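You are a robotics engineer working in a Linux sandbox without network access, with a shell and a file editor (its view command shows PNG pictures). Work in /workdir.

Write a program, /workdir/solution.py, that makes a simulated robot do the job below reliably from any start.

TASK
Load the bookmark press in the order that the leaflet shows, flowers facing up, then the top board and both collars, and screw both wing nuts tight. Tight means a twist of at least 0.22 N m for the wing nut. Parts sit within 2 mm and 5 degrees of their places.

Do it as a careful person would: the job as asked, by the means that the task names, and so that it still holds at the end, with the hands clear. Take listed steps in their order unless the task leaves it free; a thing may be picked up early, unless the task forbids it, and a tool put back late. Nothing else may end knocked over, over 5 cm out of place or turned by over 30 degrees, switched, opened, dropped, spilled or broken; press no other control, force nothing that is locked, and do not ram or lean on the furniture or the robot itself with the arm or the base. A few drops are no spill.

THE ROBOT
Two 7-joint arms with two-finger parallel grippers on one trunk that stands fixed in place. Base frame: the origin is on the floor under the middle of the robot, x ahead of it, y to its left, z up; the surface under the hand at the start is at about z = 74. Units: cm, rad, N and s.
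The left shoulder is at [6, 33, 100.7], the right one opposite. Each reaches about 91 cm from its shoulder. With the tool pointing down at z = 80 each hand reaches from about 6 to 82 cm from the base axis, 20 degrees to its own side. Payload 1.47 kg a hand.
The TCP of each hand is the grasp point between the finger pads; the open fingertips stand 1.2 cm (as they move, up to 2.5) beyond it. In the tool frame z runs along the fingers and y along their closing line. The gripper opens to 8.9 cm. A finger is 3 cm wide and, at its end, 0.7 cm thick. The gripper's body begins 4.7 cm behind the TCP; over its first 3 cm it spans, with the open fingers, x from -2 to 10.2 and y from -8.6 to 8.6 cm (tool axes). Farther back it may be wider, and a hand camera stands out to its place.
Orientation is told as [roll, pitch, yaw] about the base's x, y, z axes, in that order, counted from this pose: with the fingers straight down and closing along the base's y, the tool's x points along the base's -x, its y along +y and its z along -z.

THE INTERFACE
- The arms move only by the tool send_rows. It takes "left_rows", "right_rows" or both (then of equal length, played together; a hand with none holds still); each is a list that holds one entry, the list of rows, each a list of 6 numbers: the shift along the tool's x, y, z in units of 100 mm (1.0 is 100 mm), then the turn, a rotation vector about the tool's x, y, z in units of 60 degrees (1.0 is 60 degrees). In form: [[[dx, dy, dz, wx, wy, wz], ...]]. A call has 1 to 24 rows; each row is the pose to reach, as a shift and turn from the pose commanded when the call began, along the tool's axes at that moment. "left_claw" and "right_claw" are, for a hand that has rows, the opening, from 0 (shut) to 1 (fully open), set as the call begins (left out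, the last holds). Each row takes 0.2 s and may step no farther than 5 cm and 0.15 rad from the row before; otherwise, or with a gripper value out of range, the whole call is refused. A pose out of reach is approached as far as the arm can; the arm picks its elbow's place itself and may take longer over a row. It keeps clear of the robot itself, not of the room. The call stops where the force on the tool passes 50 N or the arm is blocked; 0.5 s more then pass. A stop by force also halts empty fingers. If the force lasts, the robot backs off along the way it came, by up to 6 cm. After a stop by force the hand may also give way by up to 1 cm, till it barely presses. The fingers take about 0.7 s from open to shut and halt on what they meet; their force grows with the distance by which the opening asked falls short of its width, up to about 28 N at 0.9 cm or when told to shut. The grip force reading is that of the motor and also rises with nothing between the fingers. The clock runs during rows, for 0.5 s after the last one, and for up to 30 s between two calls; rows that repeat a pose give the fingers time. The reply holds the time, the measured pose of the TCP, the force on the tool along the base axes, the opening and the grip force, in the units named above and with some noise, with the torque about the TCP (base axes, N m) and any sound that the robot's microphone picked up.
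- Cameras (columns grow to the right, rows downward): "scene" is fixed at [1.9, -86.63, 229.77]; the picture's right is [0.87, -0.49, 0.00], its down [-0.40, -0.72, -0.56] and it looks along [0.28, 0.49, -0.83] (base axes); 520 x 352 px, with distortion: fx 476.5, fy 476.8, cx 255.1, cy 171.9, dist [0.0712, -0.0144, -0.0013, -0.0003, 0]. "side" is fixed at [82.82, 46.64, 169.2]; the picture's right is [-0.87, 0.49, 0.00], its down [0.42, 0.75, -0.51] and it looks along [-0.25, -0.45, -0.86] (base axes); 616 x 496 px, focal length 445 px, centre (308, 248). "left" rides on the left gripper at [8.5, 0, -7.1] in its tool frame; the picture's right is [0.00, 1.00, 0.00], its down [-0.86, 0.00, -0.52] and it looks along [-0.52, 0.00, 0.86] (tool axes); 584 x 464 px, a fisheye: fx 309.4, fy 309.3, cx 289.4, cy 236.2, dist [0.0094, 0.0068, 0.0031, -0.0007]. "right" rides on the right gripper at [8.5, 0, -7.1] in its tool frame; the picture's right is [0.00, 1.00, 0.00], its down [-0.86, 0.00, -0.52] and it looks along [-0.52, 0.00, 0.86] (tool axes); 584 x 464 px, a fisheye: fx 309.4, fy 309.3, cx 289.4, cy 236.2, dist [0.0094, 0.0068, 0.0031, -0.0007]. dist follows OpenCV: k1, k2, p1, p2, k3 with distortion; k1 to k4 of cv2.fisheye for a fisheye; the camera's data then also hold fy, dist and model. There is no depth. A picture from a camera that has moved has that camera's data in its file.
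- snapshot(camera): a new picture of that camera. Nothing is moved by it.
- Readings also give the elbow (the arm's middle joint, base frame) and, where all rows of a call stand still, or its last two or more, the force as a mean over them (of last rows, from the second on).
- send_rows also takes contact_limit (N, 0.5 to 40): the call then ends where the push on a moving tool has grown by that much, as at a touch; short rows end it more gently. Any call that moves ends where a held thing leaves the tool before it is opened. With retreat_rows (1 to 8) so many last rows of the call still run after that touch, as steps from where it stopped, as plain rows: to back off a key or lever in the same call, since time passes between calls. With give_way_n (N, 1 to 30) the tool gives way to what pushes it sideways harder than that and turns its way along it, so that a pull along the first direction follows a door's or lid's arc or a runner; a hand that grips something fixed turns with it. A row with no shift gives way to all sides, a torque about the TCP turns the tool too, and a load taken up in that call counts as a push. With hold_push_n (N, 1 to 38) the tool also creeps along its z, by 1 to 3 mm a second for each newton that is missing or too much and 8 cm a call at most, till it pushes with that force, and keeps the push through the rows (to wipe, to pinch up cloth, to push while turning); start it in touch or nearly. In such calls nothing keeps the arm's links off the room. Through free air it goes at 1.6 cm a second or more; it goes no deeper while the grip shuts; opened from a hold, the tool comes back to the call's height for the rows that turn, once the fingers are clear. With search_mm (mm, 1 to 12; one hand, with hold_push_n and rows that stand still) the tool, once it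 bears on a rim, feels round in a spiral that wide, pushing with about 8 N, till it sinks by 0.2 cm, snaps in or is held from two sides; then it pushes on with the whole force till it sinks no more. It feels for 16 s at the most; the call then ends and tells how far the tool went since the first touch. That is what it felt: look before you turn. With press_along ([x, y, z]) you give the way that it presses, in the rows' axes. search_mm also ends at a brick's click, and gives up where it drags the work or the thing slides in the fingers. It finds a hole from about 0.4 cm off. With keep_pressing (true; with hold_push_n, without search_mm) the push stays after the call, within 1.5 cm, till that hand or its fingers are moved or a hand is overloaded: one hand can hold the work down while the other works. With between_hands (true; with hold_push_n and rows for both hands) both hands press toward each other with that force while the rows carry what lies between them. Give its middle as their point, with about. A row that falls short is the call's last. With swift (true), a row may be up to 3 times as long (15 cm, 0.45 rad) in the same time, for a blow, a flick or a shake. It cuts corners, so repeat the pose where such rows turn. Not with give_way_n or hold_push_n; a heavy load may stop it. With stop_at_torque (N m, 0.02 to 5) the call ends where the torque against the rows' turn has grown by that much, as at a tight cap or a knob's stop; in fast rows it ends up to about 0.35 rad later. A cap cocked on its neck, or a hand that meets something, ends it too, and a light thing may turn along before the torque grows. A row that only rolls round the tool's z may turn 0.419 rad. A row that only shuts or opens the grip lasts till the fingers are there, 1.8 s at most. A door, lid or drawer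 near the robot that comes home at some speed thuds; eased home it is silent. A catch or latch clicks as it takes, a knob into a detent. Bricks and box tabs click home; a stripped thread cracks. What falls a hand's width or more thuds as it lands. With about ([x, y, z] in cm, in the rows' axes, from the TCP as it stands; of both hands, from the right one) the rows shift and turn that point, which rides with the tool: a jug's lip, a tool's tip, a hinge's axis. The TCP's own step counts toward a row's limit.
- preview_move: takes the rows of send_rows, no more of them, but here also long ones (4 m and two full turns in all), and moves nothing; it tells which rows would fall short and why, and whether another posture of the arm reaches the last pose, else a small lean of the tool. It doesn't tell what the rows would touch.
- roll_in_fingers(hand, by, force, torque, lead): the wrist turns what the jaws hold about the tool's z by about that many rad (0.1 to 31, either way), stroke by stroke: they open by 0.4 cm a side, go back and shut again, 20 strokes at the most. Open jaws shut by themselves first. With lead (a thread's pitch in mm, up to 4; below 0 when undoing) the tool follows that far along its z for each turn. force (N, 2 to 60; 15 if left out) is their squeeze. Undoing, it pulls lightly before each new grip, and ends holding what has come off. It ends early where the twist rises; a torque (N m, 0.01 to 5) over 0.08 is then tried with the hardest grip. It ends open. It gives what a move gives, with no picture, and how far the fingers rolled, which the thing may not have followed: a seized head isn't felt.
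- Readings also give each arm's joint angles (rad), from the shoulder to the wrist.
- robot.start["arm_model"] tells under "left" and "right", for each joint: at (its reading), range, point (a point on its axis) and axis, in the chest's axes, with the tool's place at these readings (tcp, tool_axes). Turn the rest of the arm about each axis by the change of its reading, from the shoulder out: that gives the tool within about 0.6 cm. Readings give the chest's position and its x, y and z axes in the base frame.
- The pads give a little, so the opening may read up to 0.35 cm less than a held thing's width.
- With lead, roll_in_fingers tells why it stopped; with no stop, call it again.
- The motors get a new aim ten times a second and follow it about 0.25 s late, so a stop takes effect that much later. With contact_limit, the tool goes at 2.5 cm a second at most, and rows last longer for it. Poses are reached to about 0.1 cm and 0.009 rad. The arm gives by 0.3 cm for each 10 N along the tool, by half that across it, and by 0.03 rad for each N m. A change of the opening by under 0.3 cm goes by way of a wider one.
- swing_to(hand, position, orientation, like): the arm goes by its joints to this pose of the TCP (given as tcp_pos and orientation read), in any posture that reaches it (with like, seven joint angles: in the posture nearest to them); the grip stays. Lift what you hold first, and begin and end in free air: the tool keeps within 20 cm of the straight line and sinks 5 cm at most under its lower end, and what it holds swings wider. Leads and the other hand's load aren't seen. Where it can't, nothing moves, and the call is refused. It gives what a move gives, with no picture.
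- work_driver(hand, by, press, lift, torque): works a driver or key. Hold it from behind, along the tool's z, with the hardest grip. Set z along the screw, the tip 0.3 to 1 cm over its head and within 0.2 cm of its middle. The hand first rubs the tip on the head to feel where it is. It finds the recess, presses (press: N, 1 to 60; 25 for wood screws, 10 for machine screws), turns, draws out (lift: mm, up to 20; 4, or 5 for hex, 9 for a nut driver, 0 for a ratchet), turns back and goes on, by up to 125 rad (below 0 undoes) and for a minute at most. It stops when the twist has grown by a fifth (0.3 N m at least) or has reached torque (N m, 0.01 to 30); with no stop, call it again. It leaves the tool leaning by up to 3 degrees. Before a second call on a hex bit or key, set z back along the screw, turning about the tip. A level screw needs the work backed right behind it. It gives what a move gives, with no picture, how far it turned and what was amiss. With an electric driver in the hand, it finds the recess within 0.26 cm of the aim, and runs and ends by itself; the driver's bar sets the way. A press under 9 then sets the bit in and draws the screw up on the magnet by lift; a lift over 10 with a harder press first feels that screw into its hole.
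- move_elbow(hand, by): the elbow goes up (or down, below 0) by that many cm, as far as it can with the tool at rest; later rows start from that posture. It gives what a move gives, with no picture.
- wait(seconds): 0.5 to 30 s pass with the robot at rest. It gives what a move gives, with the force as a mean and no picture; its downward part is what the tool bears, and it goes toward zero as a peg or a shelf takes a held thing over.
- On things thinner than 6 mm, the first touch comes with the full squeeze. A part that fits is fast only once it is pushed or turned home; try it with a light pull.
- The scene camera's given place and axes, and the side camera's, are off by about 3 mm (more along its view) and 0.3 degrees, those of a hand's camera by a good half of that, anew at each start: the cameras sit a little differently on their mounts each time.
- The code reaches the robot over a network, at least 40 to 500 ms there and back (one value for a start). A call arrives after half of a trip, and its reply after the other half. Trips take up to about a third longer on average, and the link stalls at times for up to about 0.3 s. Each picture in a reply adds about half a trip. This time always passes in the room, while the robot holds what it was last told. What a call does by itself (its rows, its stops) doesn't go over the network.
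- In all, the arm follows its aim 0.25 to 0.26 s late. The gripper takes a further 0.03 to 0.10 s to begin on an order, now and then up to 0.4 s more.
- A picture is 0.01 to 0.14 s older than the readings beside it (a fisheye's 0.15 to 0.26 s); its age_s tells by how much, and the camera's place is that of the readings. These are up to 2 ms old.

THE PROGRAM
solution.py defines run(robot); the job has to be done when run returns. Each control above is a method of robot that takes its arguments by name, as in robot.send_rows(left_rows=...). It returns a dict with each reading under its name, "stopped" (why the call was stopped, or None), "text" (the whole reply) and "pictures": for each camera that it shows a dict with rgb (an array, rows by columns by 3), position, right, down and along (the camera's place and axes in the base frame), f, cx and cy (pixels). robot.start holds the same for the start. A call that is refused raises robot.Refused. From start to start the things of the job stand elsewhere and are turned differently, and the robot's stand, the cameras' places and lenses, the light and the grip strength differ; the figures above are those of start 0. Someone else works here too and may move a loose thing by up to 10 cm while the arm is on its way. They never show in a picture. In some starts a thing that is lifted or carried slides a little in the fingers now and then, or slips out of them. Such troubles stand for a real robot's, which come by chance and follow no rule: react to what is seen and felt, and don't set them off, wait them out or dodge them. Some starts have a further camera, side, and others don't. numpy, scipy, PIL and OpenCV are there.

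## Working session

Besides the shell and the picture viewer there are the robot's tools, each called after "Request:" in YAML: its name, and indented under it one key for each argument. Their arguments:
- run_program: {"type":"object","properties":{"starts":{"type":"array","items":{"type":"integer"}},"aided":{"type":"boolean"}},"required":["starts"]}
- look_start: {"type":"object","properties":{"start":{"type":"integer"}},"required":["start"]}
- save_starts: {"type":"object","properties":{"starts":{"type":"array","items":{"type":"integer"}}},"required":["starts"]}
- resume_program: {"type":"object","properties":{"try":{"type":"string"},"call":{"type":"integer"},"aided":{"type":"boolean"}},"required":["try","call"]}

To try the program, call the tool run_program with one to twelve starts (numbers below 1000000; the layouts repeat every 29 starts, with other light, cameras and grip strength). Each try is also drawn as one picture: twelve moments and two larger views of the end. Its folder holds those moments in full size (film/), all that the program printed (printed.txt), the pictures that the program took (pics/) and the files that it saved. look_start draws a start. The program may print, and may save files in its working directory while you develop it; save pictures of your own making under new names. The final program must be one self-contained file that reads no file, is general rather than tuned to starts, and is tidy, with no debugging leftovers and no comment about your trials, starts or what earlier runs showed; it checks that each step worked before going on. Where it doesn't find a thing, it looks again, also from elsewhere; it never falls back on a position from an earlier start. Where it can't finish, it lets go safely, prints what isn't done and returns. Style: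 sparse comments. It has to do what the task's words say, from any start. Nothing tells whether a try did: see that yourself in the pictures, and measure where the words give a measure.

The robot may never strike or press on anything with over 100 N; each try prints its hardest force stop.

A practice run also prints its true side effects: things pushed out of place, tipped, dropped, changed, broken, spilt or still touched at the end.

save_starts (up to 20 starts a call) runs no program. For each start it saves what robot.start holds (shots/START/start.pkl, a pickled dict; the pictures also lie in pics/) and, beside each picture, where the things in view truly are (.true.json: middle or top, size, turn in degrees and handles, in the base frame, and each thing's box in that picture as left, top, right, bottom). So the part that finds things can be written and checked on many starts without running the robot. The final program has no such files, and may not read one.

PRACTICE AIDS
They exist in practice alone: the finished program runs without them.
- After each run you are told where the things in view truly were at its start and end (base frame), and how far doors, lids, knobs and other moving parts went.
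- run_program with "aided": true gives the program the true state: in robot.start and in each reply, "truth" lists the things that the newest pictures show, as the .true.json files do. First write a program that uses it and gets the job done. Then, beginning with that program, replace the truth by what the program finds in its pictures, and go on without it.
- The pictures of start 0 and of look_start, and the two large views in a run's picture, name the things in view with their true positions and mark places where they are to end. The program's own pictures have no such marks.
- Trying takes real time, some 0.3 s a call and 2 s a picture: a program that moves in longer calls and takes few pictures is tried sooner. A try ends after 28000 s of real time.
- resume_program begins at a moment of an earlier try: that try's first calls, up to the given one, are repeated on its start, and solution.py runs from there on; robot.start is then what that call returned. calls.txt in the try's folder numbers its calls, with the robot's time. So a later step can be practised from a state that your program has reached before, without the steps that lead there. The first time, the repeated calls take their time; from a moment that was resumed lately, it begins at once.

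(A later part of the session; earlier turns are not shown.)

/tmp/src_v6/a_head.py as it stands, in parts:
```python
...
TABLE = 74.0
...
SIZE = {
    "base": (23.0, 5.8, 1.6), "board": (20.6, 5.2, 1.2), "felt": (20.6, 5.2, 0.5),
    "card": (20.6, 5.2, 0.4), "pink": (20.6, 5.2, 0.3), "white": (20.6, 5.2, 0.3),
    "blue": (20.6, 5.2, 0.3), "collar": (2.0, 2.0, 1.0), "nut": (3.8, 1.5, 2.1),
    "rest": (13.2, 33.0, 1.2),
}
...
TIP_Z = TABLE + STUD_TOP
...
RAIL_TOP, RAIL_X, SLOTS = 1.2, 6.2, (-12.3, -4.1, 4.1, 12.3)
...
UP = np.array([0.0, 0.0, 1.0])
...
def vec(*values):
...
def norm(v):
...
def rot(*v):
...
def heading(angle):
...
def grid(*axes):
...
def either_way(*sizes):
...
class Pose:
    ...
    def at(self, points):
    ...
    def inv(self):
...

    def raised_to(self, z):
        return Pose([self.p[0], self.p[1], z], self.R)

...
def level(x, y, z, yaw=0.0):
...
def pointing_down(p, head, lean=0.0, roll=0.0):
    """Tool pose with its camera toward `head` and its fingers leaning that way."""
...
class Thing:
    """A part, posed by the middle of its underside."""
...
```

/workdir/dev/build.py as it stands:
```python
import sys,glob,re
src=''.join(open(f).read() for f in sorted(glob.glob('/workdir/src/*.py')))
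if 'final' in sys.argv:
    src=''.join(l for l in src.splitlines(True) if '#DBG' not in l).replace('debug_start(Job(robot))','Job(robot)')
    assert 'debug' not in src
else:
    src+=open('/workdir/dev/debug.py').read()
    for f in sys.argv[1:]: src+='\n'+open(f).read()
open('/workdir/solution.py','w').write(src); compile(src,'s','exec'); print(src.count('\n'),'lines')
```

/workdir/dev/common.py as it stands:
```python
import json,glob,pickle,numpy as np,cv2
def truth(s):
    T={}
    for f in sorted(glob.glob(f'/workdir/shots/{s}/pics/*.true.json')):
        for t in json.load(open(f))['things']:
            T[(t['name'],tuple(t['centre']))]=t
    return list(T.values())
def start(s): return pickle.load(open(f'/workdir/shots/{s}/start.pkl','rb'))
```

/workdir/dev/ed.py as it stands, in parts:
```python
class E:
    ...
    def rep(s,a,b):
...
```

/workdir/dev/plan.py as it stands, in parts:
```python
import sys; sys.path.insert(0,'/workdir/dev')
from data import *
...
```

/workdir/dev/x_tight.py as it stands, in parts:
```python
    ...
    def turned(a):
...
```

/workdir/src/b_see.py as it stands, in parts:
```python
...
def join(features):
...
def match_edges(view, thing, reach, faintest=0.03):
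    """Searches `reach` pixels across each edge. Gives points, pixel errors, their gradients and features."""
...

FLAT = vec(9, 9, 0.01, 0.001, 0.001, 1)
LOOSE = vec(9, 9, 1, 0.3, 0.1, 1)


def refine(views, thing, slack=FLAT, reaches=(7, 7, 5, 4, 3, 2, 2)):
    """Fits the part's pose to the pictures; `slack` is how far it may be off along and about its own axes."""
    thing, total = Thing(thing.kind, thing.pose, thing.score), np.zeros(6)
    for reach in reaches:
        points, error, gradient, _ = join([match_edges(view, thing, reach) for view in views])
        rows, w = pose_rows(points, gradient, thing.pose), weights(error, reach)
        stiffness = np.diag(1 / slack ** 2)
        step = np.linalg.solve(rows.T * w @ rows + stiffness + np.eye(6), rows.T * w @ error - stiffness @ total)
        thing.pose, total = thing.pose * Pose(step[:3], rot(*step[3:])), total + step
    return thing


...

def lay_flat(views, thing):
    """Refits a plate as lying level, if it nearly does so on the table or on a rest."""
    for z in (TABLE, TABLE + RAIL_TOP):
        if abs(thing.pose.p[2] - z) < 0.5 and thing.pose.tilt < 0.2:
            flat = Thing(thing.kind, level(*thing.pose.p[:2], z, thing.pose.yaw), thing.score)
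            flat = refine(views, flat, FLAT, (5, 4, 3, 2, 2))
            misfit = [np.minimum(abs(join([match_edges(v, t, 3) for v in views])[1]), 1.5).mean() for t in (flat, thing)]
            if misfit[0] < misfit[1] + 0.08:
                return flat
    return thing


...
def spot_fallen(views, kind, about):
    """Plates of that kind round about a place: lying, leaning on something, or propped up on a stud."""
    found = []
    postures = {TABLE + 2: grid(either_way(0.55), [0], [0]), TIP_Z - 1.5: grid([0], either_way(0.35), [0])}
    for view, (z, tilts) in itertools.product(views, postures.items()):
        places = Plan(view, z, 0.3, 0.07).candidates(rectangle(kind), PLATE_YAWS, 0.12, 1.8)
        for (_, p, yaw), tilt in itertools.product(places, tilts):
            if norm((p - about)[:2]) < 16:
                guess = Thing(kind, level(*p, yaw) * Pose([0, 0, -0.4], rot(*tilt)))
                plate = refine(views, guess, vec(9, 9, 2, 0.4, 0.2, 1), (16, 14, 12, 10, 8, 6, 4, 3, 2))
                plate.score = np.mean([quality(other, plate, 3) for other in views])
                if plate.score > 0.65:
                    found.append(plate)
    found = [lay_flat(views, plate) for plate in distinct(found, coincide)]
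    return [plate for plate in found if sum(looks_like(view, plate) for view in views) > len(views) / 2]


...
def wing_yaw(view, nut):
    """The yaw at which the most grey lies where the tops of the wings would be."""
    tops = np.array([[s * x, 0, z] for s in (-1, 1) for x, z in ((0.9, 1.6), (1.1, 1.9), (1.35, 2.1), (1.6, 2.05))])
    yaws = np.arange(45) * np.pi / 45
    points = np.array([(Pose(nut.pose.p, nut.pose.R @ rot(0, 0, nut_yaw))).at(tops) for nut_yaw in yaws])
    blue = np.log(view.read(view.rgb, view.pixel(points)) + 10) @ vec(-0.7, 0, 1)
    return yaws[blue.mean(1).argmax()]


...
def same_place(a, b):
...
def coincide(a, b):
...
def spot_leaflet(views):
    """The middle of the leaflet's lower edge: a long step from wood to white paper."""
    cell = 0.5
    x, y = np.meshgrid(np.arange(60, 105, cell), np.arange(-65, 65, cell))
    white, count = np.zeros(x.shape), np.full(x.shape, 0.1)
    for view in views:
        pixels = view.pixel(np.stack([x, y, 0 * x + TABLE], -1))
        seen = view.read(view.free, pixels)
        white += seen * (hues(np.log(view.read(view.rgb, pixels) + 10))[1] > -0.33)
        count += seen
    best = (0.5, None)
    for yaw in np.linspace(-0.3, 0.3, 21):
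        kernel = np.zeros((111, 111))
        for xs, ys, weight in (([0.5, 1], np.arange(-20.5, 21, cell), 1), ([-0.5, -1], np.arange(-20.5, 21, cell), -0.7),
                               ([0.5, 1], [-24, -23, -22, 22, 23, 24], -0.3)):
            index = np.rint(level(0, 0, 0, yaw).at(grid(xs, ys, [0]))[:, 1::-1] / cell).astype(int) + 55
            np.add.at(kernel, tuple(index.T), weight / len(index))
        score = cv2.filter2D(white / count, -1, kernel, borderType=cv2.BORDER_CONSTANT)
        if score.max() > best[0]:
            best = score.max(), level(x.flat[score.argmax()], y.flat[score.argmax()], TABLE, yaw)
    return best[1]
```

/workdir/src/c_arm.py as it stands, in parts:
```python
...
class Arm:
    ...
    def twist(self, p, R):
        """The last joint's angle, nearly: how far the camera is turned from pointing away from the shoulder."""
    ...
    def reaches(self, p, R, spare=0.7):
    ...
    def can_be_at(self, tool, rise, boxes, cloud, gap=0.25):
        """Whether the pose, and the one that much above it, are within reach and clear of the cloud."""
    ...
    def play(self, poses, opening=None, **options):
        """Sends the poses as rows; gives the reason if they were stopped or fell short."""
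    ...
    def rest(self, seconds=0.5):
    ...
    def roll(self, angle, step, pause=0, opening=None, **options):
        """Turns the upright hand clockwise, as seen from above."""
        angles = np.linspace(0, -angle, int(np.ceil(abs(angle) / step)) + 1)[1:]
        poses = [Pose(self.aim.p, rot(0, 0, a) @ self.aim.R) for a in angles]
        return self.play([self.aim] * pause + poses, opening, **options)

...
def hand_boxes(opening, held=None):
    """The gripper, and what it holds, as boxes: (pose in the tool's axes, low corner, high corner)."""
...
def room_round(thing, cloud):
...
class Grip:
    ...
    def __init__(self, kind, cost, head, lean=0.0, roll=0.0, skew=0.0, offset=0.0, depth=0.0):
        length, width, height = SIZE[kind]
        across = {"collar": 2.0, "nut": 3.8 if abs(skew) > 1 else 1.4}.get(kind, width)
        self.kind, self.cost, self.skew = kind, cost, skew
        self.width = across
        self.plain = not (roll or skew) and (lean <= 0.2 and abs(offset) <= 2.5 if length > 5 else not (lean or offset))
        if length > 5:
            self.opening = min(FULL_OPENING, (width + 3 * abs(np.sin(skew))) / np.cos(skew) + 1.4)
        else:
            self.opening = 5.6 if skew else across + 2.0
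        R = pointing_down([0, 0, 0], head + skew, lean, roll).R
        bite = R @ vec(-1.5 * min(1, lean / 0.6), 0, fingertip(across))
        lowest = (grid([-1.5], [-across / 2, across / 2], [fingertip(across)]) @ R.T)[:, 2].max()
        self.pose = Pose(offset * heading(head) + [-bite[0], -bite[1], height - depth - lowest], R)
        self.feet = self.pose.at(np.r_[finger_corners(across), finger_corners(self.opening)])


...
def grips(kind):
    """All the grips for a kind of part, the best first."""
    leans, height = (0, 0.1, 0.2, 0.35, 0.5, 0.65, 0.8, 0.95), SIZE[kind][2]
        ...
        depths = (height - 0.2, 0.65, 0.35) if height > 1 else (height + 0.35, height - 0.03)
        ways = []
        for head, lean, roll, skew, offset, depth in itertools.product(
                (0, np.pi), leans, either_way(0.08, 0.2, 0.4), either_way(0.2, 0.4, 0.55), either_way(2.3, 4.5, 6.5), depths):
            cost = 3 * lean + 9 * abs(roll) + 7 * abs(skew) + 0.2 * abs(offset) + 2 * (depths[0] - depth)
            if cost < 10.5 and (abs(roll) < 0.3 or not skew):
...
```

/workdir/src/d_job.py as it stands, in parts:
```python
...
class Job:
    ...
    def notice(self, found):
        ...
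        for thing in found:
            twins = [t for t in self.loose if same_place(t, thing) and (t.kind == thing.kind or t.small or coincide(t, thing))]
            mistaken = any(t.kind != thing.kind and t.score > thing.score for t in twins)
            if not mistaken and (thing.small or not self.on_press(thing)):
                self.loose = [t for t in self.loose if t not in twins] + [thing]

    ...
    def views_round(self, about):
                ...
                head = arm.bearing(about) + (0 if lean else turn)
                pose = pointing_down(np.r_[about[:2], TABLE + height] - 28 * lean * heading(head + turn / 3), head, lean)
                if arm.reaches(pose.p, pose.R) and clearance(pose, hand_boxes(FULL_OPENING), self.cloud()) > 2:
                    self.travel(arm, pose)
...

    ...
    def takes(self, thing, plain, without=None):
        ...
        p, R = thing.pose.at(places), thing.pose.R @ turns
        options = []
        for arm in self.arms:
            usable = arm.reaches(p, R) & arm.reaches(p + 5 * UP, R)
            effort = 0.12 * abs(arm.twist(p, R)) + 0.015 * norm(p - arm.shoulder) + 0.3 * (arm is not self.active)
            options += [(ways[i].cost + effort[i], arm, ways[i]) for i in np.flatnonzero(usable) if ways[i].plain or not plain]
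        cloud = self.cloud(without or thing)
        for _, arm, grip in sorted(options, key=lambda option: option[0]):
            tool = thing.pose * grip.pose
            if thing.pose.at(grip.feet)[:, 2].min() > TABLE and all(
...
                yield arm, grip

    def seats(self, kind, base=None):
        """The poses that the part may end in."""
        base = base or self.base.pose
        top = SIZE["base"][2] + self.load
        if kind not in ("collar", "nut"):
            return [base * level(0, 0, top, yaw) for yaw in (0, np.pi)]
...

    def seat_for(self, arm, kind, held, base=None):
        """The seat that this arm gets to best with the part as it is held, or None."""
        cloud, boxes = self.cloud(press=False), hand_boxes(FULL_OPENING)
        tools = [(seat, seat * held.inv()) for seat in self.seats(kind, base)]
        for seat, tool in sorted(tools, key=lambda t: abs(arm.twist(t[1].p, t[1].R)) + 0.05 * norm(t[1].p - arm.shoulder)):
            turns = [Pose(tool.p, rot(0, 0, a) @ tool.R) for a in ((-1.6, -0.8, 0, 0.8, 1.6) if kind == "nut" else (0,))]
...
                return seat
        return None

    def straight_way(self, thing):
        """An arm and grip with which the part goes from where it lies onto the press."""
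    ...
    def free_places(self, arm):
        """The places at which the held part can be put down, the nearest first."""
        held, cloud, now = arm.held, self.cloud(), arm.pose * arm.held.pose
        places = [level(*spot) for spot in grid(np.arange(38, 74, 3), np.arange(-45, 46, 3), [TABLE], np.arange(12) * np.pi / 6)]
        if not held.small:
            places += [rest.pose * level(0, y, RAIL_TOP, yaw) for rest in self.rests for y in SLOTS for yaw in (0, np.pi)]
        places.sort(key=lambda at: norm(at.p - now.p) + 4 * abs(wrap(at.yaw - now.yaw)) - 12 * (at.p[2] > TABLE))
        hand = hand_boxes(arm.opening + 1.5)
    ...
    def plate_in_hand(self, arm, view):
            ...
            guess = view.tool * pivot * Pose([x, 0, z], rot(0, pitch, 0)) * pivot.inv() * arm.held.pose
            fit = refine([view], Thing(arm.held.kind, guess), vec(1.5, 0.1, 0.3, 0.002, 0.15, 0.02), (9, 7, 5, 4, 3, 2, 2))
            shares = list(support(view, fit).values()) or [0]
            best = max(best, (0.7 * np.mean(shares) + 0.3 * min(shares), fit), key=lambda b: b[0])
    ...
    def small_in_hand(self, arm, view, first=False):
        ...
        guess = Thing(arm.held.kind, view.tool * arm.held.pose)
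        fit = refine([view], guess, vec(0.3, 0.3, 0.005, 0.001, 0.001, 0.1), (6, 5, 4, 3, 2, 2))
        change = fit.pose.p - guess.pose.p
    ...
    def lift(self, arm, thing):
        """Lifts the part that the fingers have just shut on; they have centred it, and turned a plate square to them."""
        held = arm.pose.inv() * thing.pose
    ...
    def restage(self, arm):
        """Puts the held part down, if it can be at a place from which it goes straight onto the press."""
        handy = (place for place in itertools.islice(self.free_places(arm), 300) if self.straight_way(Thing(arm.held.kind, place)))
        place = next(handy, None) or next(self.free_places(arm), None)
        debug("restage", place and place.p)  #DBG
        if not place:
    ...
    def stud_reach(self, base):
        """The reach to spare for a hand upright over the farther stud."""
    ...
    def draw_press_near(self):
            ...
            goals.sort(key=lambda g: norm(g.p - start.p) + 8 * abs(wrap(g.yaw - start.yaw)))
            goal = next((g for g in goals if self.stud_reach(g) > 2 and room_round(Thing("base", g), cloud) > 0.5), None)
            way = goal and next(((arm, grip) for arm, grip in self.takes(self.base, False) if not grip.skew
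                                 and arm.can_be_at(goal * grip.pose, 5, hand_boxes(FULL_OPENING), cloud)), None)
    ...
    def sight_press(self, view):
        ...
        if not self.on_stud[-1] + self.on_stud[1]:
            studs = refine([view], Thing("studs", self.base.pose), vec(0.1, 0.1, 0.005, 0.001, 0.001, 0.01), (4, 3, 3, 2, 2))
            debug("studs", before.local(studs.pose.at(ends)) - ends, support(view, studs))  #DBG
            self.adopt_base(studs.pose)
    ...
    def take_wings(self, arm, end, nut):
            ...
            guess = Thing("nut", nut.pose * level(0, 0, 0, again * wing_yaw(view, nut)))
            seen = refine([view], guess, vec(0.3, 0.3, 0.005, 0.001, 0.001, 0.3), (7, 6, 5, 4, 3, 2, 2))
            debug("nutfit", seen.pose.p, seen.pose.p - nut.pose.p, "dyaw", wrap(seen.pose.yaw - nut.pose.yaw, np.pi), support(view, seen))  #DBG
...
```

```bash
cd /workdir && cat > /tmp/e3.py <<'EOF'
import sys; sys.path.insert(0,'/workdir/dev')
from ed import E
with E('src/b_see.py') as e:
    e.rep('''            misfit = [np.minimum(abs(join([match_edges(v, t, 3) for v in views])[1]), 1.5).mean() for t in (flat, thing)]
            if misfit[0] < misfit[1] + 0.08:
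''','''            if misfit(views, flat) < misfit(views, thing) + 0.08:
''')
    e.rep('''def lay_flat(views, thing):''','''def misfit(views, thing):
    return np.minimum(abs(np.concatenate([match_edges(view, thing, 3)[1] for view in views])), 1.5).mean()


def lay_flat(views, thing):''')
    e.rep('''    best = (0.5, None)
    for yaw in np.linspace(-0.3, 0.3, 21):
        kernel = np.zeros((111, 111))
        for xs, ys, weight in (([0.5, 1], np.arange(-20.5, 21, cell), 1), ([-0.5, -1], np.arange(-20.5, 21, cell), -0.7),
                               ([0.5, 1], [-24, -23, -22, 22, 23, 24], -0.3)):
''','''    best, edge, beside = (0.5, None), np.arange(-20.5, 21, cell), [-24, -23, -22, 22, 23, 24]
    for yaw in np.linspace(-0.3, 0.3, 21):
        kernel = np.zeros((111, 111))
        for xs, ys, weight in (([0.5, 1], edge, 1), ([-0.5, -1], edge, -0.7), ([0.5, 1], beside, -0.3)):
''')
    e.rep('''    points = np.array([(Pose(nut.pose.p, nut.pose.R @ rot(0, 0, nut_yaw))).at(tops) for nut_yaw in yaws])''',
          '''    points = np.array([(nut.pose * level(0, 0, 0, yaw)).at(tops) for yaw in yaws])''')
with E('src/c_arm.py') as e:
    e.rep('''        ways = []
        for head, lean, roll, skew, offset, depth in itertools.product(
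                (0, np.pi), leans, either_way(0.08, 0.2, 0.4), either_way(0.2, 0.4, 0.55), either_way(2.3, 4.5, 6.5), depths):
''','''        rolls, skews, offsets = either_way(0.08, 0.2, 0.4), either_way(0.2, 0.4, 0.55), either_way(2.3, 4.5, 6.5)
        ways = []
        for head, lean, roll, skew, offset, depth in grid((0, np.pi), leans, rolls, skews, offsets, depths):
''')
with E('src/d_job.py') as e:
    e.rep('''            twins = [t for t in self.loose if same_place(t, thing) and (t.kind == thing.kind or t.small or coincide(t, thing))]
''','''            twins = [t for t in self.loose
                     if same_place(t, thing) and (t.kind == thing.kind or t.small or coincide(t, thing))]
''')
    e.rep('''                pose = pointing_down(np.r_[about[:2], TABLE + height] - 28 * lean * heading(head + turn / 3), head, lean)
''','''                place = np.r_[about[:2], TABLE + height] - 28 * lean * heading(head + turn / 3)
                pose = pointing_down(place, head, lean)
''')
    e.rep('''        options = []
        for arm in self.arms:
            usable = arm.reaches(p, R) & arm.reaches(p + 5 * UP, R)
''','''        allowed, options = np.array([way.plain or not plain for way in ways]), []
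        for arm in self.arms:
            usable = allowed & arm.reaches(p, R) & arm.reaches(p + 5 * UP, R)
''')
    e.rep(''' for i in np.flatnonzero(usable) if ways[i].plain or not plain]''',''' for i in np.flatnonzero(usable)]''')
    e.rep('''            tool = thing.pose * grip.pose
            if thing.pose.at(grip.feet)[:, 2].min() > TABLE and all(
                    arm.can_be_at(tool, 5, hand_boxes(opening), cloud, 0.2) for opening in (grip.opening, grip.width)):
                yield arm, grip
''','''            if thing.pose.at(grip.feet)[:, 2].min() > TABLE:
                hand = hand_boxes(grip.opening) + hand_boxes(grip.width)
                if arm.can_be_at(thing.pose * grip.pose, 5, hand, cloud, 0.2):
                    yield arm, grip
''')
    e.rep('''        tools = [(seat, seat * held.inv()) for seat in self.seats(kind, base)]
        for seat, tool in sorted(tools, key=lambda t: abs(arm.twist(t[1].p, t[1].R)) + 0.05 * norm(t[1].p - arm.shoulder)):
            turns = [Pose(tool.p, rot(0, 0, a) @ tool.R) for a in ((-1.6, -0.8, 0, 0.8, 1.6) if kind == "nut" else (0,))]
            if all(arm.can_be_at(pose, TIP_Z + 1.5 - seat.p[2], boxes, cloud, 0.8) for pose in turns):
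                return seat
''','''        tools = [seat * held.inv() for seat in self.seats(kind)]
        for tool in sorted(tools, key=lambda t: abs(arm.twist(t.p, t.R)) + 0.05 * norm(t.p - arm.shoulder)):
            seat, turns = tool * held, either_way(0.8, 1.6) if kind == "nut" else [0]
            if all(arm.can_be_at(tool.turned(turn), TIP_Z + 1.5 - seat.p[2], boxes, cloud, 0.8) for turn in turns):
                return seat
''')
    e.rep('''def seat_for(self, arm, kind, held, base=None):''','''def seat_for(self, arm, kind, held):''')
    e.rep('''    def seats(self, kind, base=None):
        """The poses that the part may end in."""
        base = base or self.base.pose
        top = SIZE["base"][2] + self.load
''','''    def seats(self, kind):
        """The poses that the part may end in."""
        base, top = self.base.pose, self.top - TABLE
''')
    e.rep('''        places = [level(*spot) for spot in grid(np.arange(38, 74, 3), np.arange(-45, 46, 3), [TABLE], np.arange(12) * np.pi / 6)]
        if not held.small:
            places += [rest.pose * level(0, y, RAIL_TOP, yaw) for rest in self.rests for y in SLOTS for yaw in (0, np.pi)]
''','''        spots = grid(np.arange(38, 74, 3), np.arange(-45, 46, 3), [TABLE], np.arange(12) * np.pi / 6)
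        places = [level(*spot) for spot in spots]
        if not held.small:
            places += [rest.pose * level(*at) for rest in self.rests for at in grid([0], SLOTS, [RAIL_TOP], [0, np.pi])]
''')
    e.rep('''            fit = refine([view], Thing(arm.held.kind, guess), vec(1.5, 0.1, 0.3, 0.002, 0.15, 0.02), (9, 7, 5, 4, 3, 2, 2))
''','''            fit = refine([view], Thing(arm.held.kind, guess), IN_JAWS, (9, 7, 5, 4, 3, 2, 2))
''')
    e.rep('''"""Lifts the part that the fingers have just shut on; they have centred it, and turned a plate square to them."""''',
          '''"""Lifts the part that the fingers have just shut on; they have centred it, and squared a plate."""''')
    e.rep('''        handy = (place for place in itertools.islice(self.free_places(arm), 300) if self.straight_way(Thing(arm.held.kind, place)))
        place = next(handy, None) or next(self.free_places(arm), None)
''','''        places = itertools.islice(self.free_places(arm), 300)
        handy = (place for place in places if self.straight_way(Thing(arm.held.kind, place)))
        place = next(handy, None) or next(self.free_places(arm), None)
''')
    e.rep('''            goal = next((g for g in goals if self.stud_reach(g) > 2 and room_round(Thing("base", g), cloud) > 0.5), None)
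''','''            goals = (g for g in goals if self.stud_reach(g) > 2 and room_round(Thing("base", g), cloud) > 0.5)
            goal = next(goals, None)
''')
    e.rep('''            studs = refine([view], Thing("studs", self.base.pose), vec(0.1, 0.1, 0.005, 0.001, 0.001, 0.01), (4, 3, 3, 2, 2))
''','''            studs = refine([view], Thing("studs", self.base.pose), upright(0.1, 0.01), (4, 3, 3, 2, 2))
''')
    e.rep('vec(0.3, 0.3, 0.005, 0.001, 0.001, 0.1)','upright(0.3, 0.1)')
    e.rep('vec(0.3, 0.3, 0.005, 0.001, 0.001, 0.3)','upright(0.3, 0.3)')
with E('src/b_see.py') as e:
    e.rep('''FLAT = vec(9, 9, 0.01, 0.001, 0.001, 1)
LOOSE = vec(9, 9, 1, 0.3, 0.1, 1)
''','''def upright(shift, turn):
    return vec(shift, shift, 0.005, 0.001, 0.001, turn)


# How far a part may be off its guessed pose, along and about its own axes.
FLAT = vec(9, 9, 0.01, 0.001, 0.001, 1)
LOOSE = vec(9, 9, 1, 0.3, 0.1, 1)
FALLEN = vec(9, 9, 2, 0.4, 0.2, 1)
IN_JAWS = vec(1.5, 0.1, 0.3, 0.002, 0.15, 0.02)
''')
    e.rep('''"""Fits the part's pose to the pictures; `slack` is how far it may be off along and about its own axes."""''','''"""Fits the part's pose to the edges in the pictures."""''')
    e.rep('vec(9, 9, 2, 0.4, 0.2, 1), (16','FALLEN, (16')
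with E('src/a_head.py') as e:
    e.rep('''    def raised_to(self, z):''','''    def turned(self, angle):
        return Pose(self.p, rot(0, 0, angle) @ self.R)

    def raised_to(self, z):''')
with E('src/c_arm.py') as e:
    e.rep('''        poses = [Pose(self.aim.p, rot(0, 0, a) @ self.aim.R) for a in angles]
        return self.play([self.aim] * pause + poses, opening, **options)''','''        return self.play([self.aim] * pause + [self.aim.turned(a) for a in angles], opening, **options)''')
    e.rep('''        self.kind, self.cost, self.skew = kind, cost, skew
        self.width = across
''','''        self.cost, self.skew, self.width = cost, skew, across
''')
EOF
python /tmp/e3.py; python dev/build.py final; awk 'length>120 {print FILENAME": "FNR": "$0}' solution.py; grep -n "grip\.kind\|seat_for(\|seats(" src/*.py dev/*.py; cat dev/plan.py | head -60
```

```text
1711 lines
src/d_job.py:248:    def seats(self, kind):
src/d_job.py:256:    def seat_for(self, arm, kind, held):
src/d_job.py:259:        tools = [seat * held.inv() for seat in self.seats(kind)]
src/d_job.py:269:                     if self.seat_for(arm, thing.kind, grip.pose.inv())), None)
src/d_job.py:581:            seat = arm.held and self.seat_for(arm, kind, arm.held.pose)
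src/d_job.py:671:        seat = self.seat_for(arm, arm.held.kind, arm.held.pose)
dev/x_drop.py:16:                goal = self.seat_for(arm, kind, arm.held.pose).raised_to(TIP_Z + 0.9) * arm.held.pose.inv()
dev/x_lean.py:14:            goal = self.seat_for(arm, kind, arm.held.pose).raised_to(TIP_Z + 0.9) * arm.held.pose.inv()
dev/x_nut1.py:11:    seat = job.seat_for(arm, "nut", arm.held.pose)
import sys; sys.path.insert(0,'/workdir/dev')
from data import *
from common import truth, start
import types,time,itertools
S.debug=lambda *a:None
def world(s):
    tr=truth(s); rb=types.SimpleNamespace(start=start(s)); job=Job(rb)
    T=things(tr); job.base=[t for t in T if t.kind=='base'][0]; job.loose=[t for t in T if t.kind!='base']
    for t in job.loose: t.score=2
    job.rests=[Thing('rest',level(*t['centre'][:2],74,np.radians(t['yaw']))) for t in tr if t['name']=='layer rest']
    L=[t for t in tr if t['name']=='leaflet']
    job.leaflet=level(L[0]['centre'][0]-9.65,L[0]['centre'][1],74) if L else None
    job.active=job.arms[0]
    return job
if __name__=='__main__':
  for s in (map(int,sys.argv[1:]) if sys.argv[1:] else range(29)):
    job=world(s); t0=time.time(); out=[]
    studs=[job.base.pose.at([e*STUD_X,0,STUD_TOP+4.2]) for e in (-1,1)]
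    sp=[max(a.spare_reach(p,pointing_down(p,0).R) for a in job.arms) for p in studs]
    for kind in ORDER+('collar','collar','nut','nut'):
        parts=[t for t in job.loose if t.kind==kind]
        if not parts: out.append(kind+':unseen')
        else:
            pl=[(job.straight_way(t),t) for t in parts]; ok=[p for p in pl if p[0]]
            if ok:
                (a,g),t=ok[0]
                if g.cost>0: out.append('%s:c%.1f'%(kind,g.cost))
            else:
                pl=[(next(job.takes(t,False),None),t) for t in parts]; ok=[p for p in pl if p[0]]; t=parts[0]
                if not ok: out.append(kind+':NOGRIP')
                else:
                    (a,g),t=ok[0]; a.held=Thing(kind,g.pose.inv()); T=t.pose*g.pose
                    a.reply=dict(a.reply); a.reply[a.side+'_tcp_pos']=T.p; a.reply[a.side+'_orientation']=Rotation.from_matrix(T.R@np.diag([-1.,1,-1])).as_euler('xyz'); a.reply[a.side+'_opening']=g.width
                    job.loose.remove(t); p=next((q for q in itertools.islice(job.free_places(a),300) if job.straight_way(Thing(kind,q))),None); job.loose.append(t); a.held=None
                    out.append('%s:re(c%.1f sk%.1f %s)'%(kind,g.cost,g.skew,'ok' if p else 'NOPLACE'))
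            job.loose.remove(t)
        if kind in ('collar','nut'):
            e=min(job.on_stud,key=lambda e:len(job.on_stud[e])); job.on_stud[e].append(kind)
        else: job.layers.append(kind)
    print(s,'%.0fs'%(time.time()-t0),job.base.pose.p[:2],'%.0f'%np.degrees(job.base.pose.yaw),'stud spare',np.round(sp,1),'L' if job.leaflet else '-',' '.join(out),flush=True)
```

```bash
cd /workdir && python dev/plan.py 0 6 9 && python dev/build.py dev/x_lean.py
```

```text
0 18s [45.9  0.6] -161 stud spare [15.  27.2] - collar:re(c2.0 sk0.0 ok) nut:re(c2.0 sk0.0 ok)
6 1s [37.9  9. ] 33 stud spare [33.2 27.5] - board:re(c4.3 sk0.4 ok) nut:re(c0.4 sk0.0 ok)
9 2s [62.6  9. ] 116 stud spare [ 3.4 16.4] - nut:re(c0.8 sk0.0 ok) nut:re(c3.5 sk-0.5 ok)
1823 lines
```

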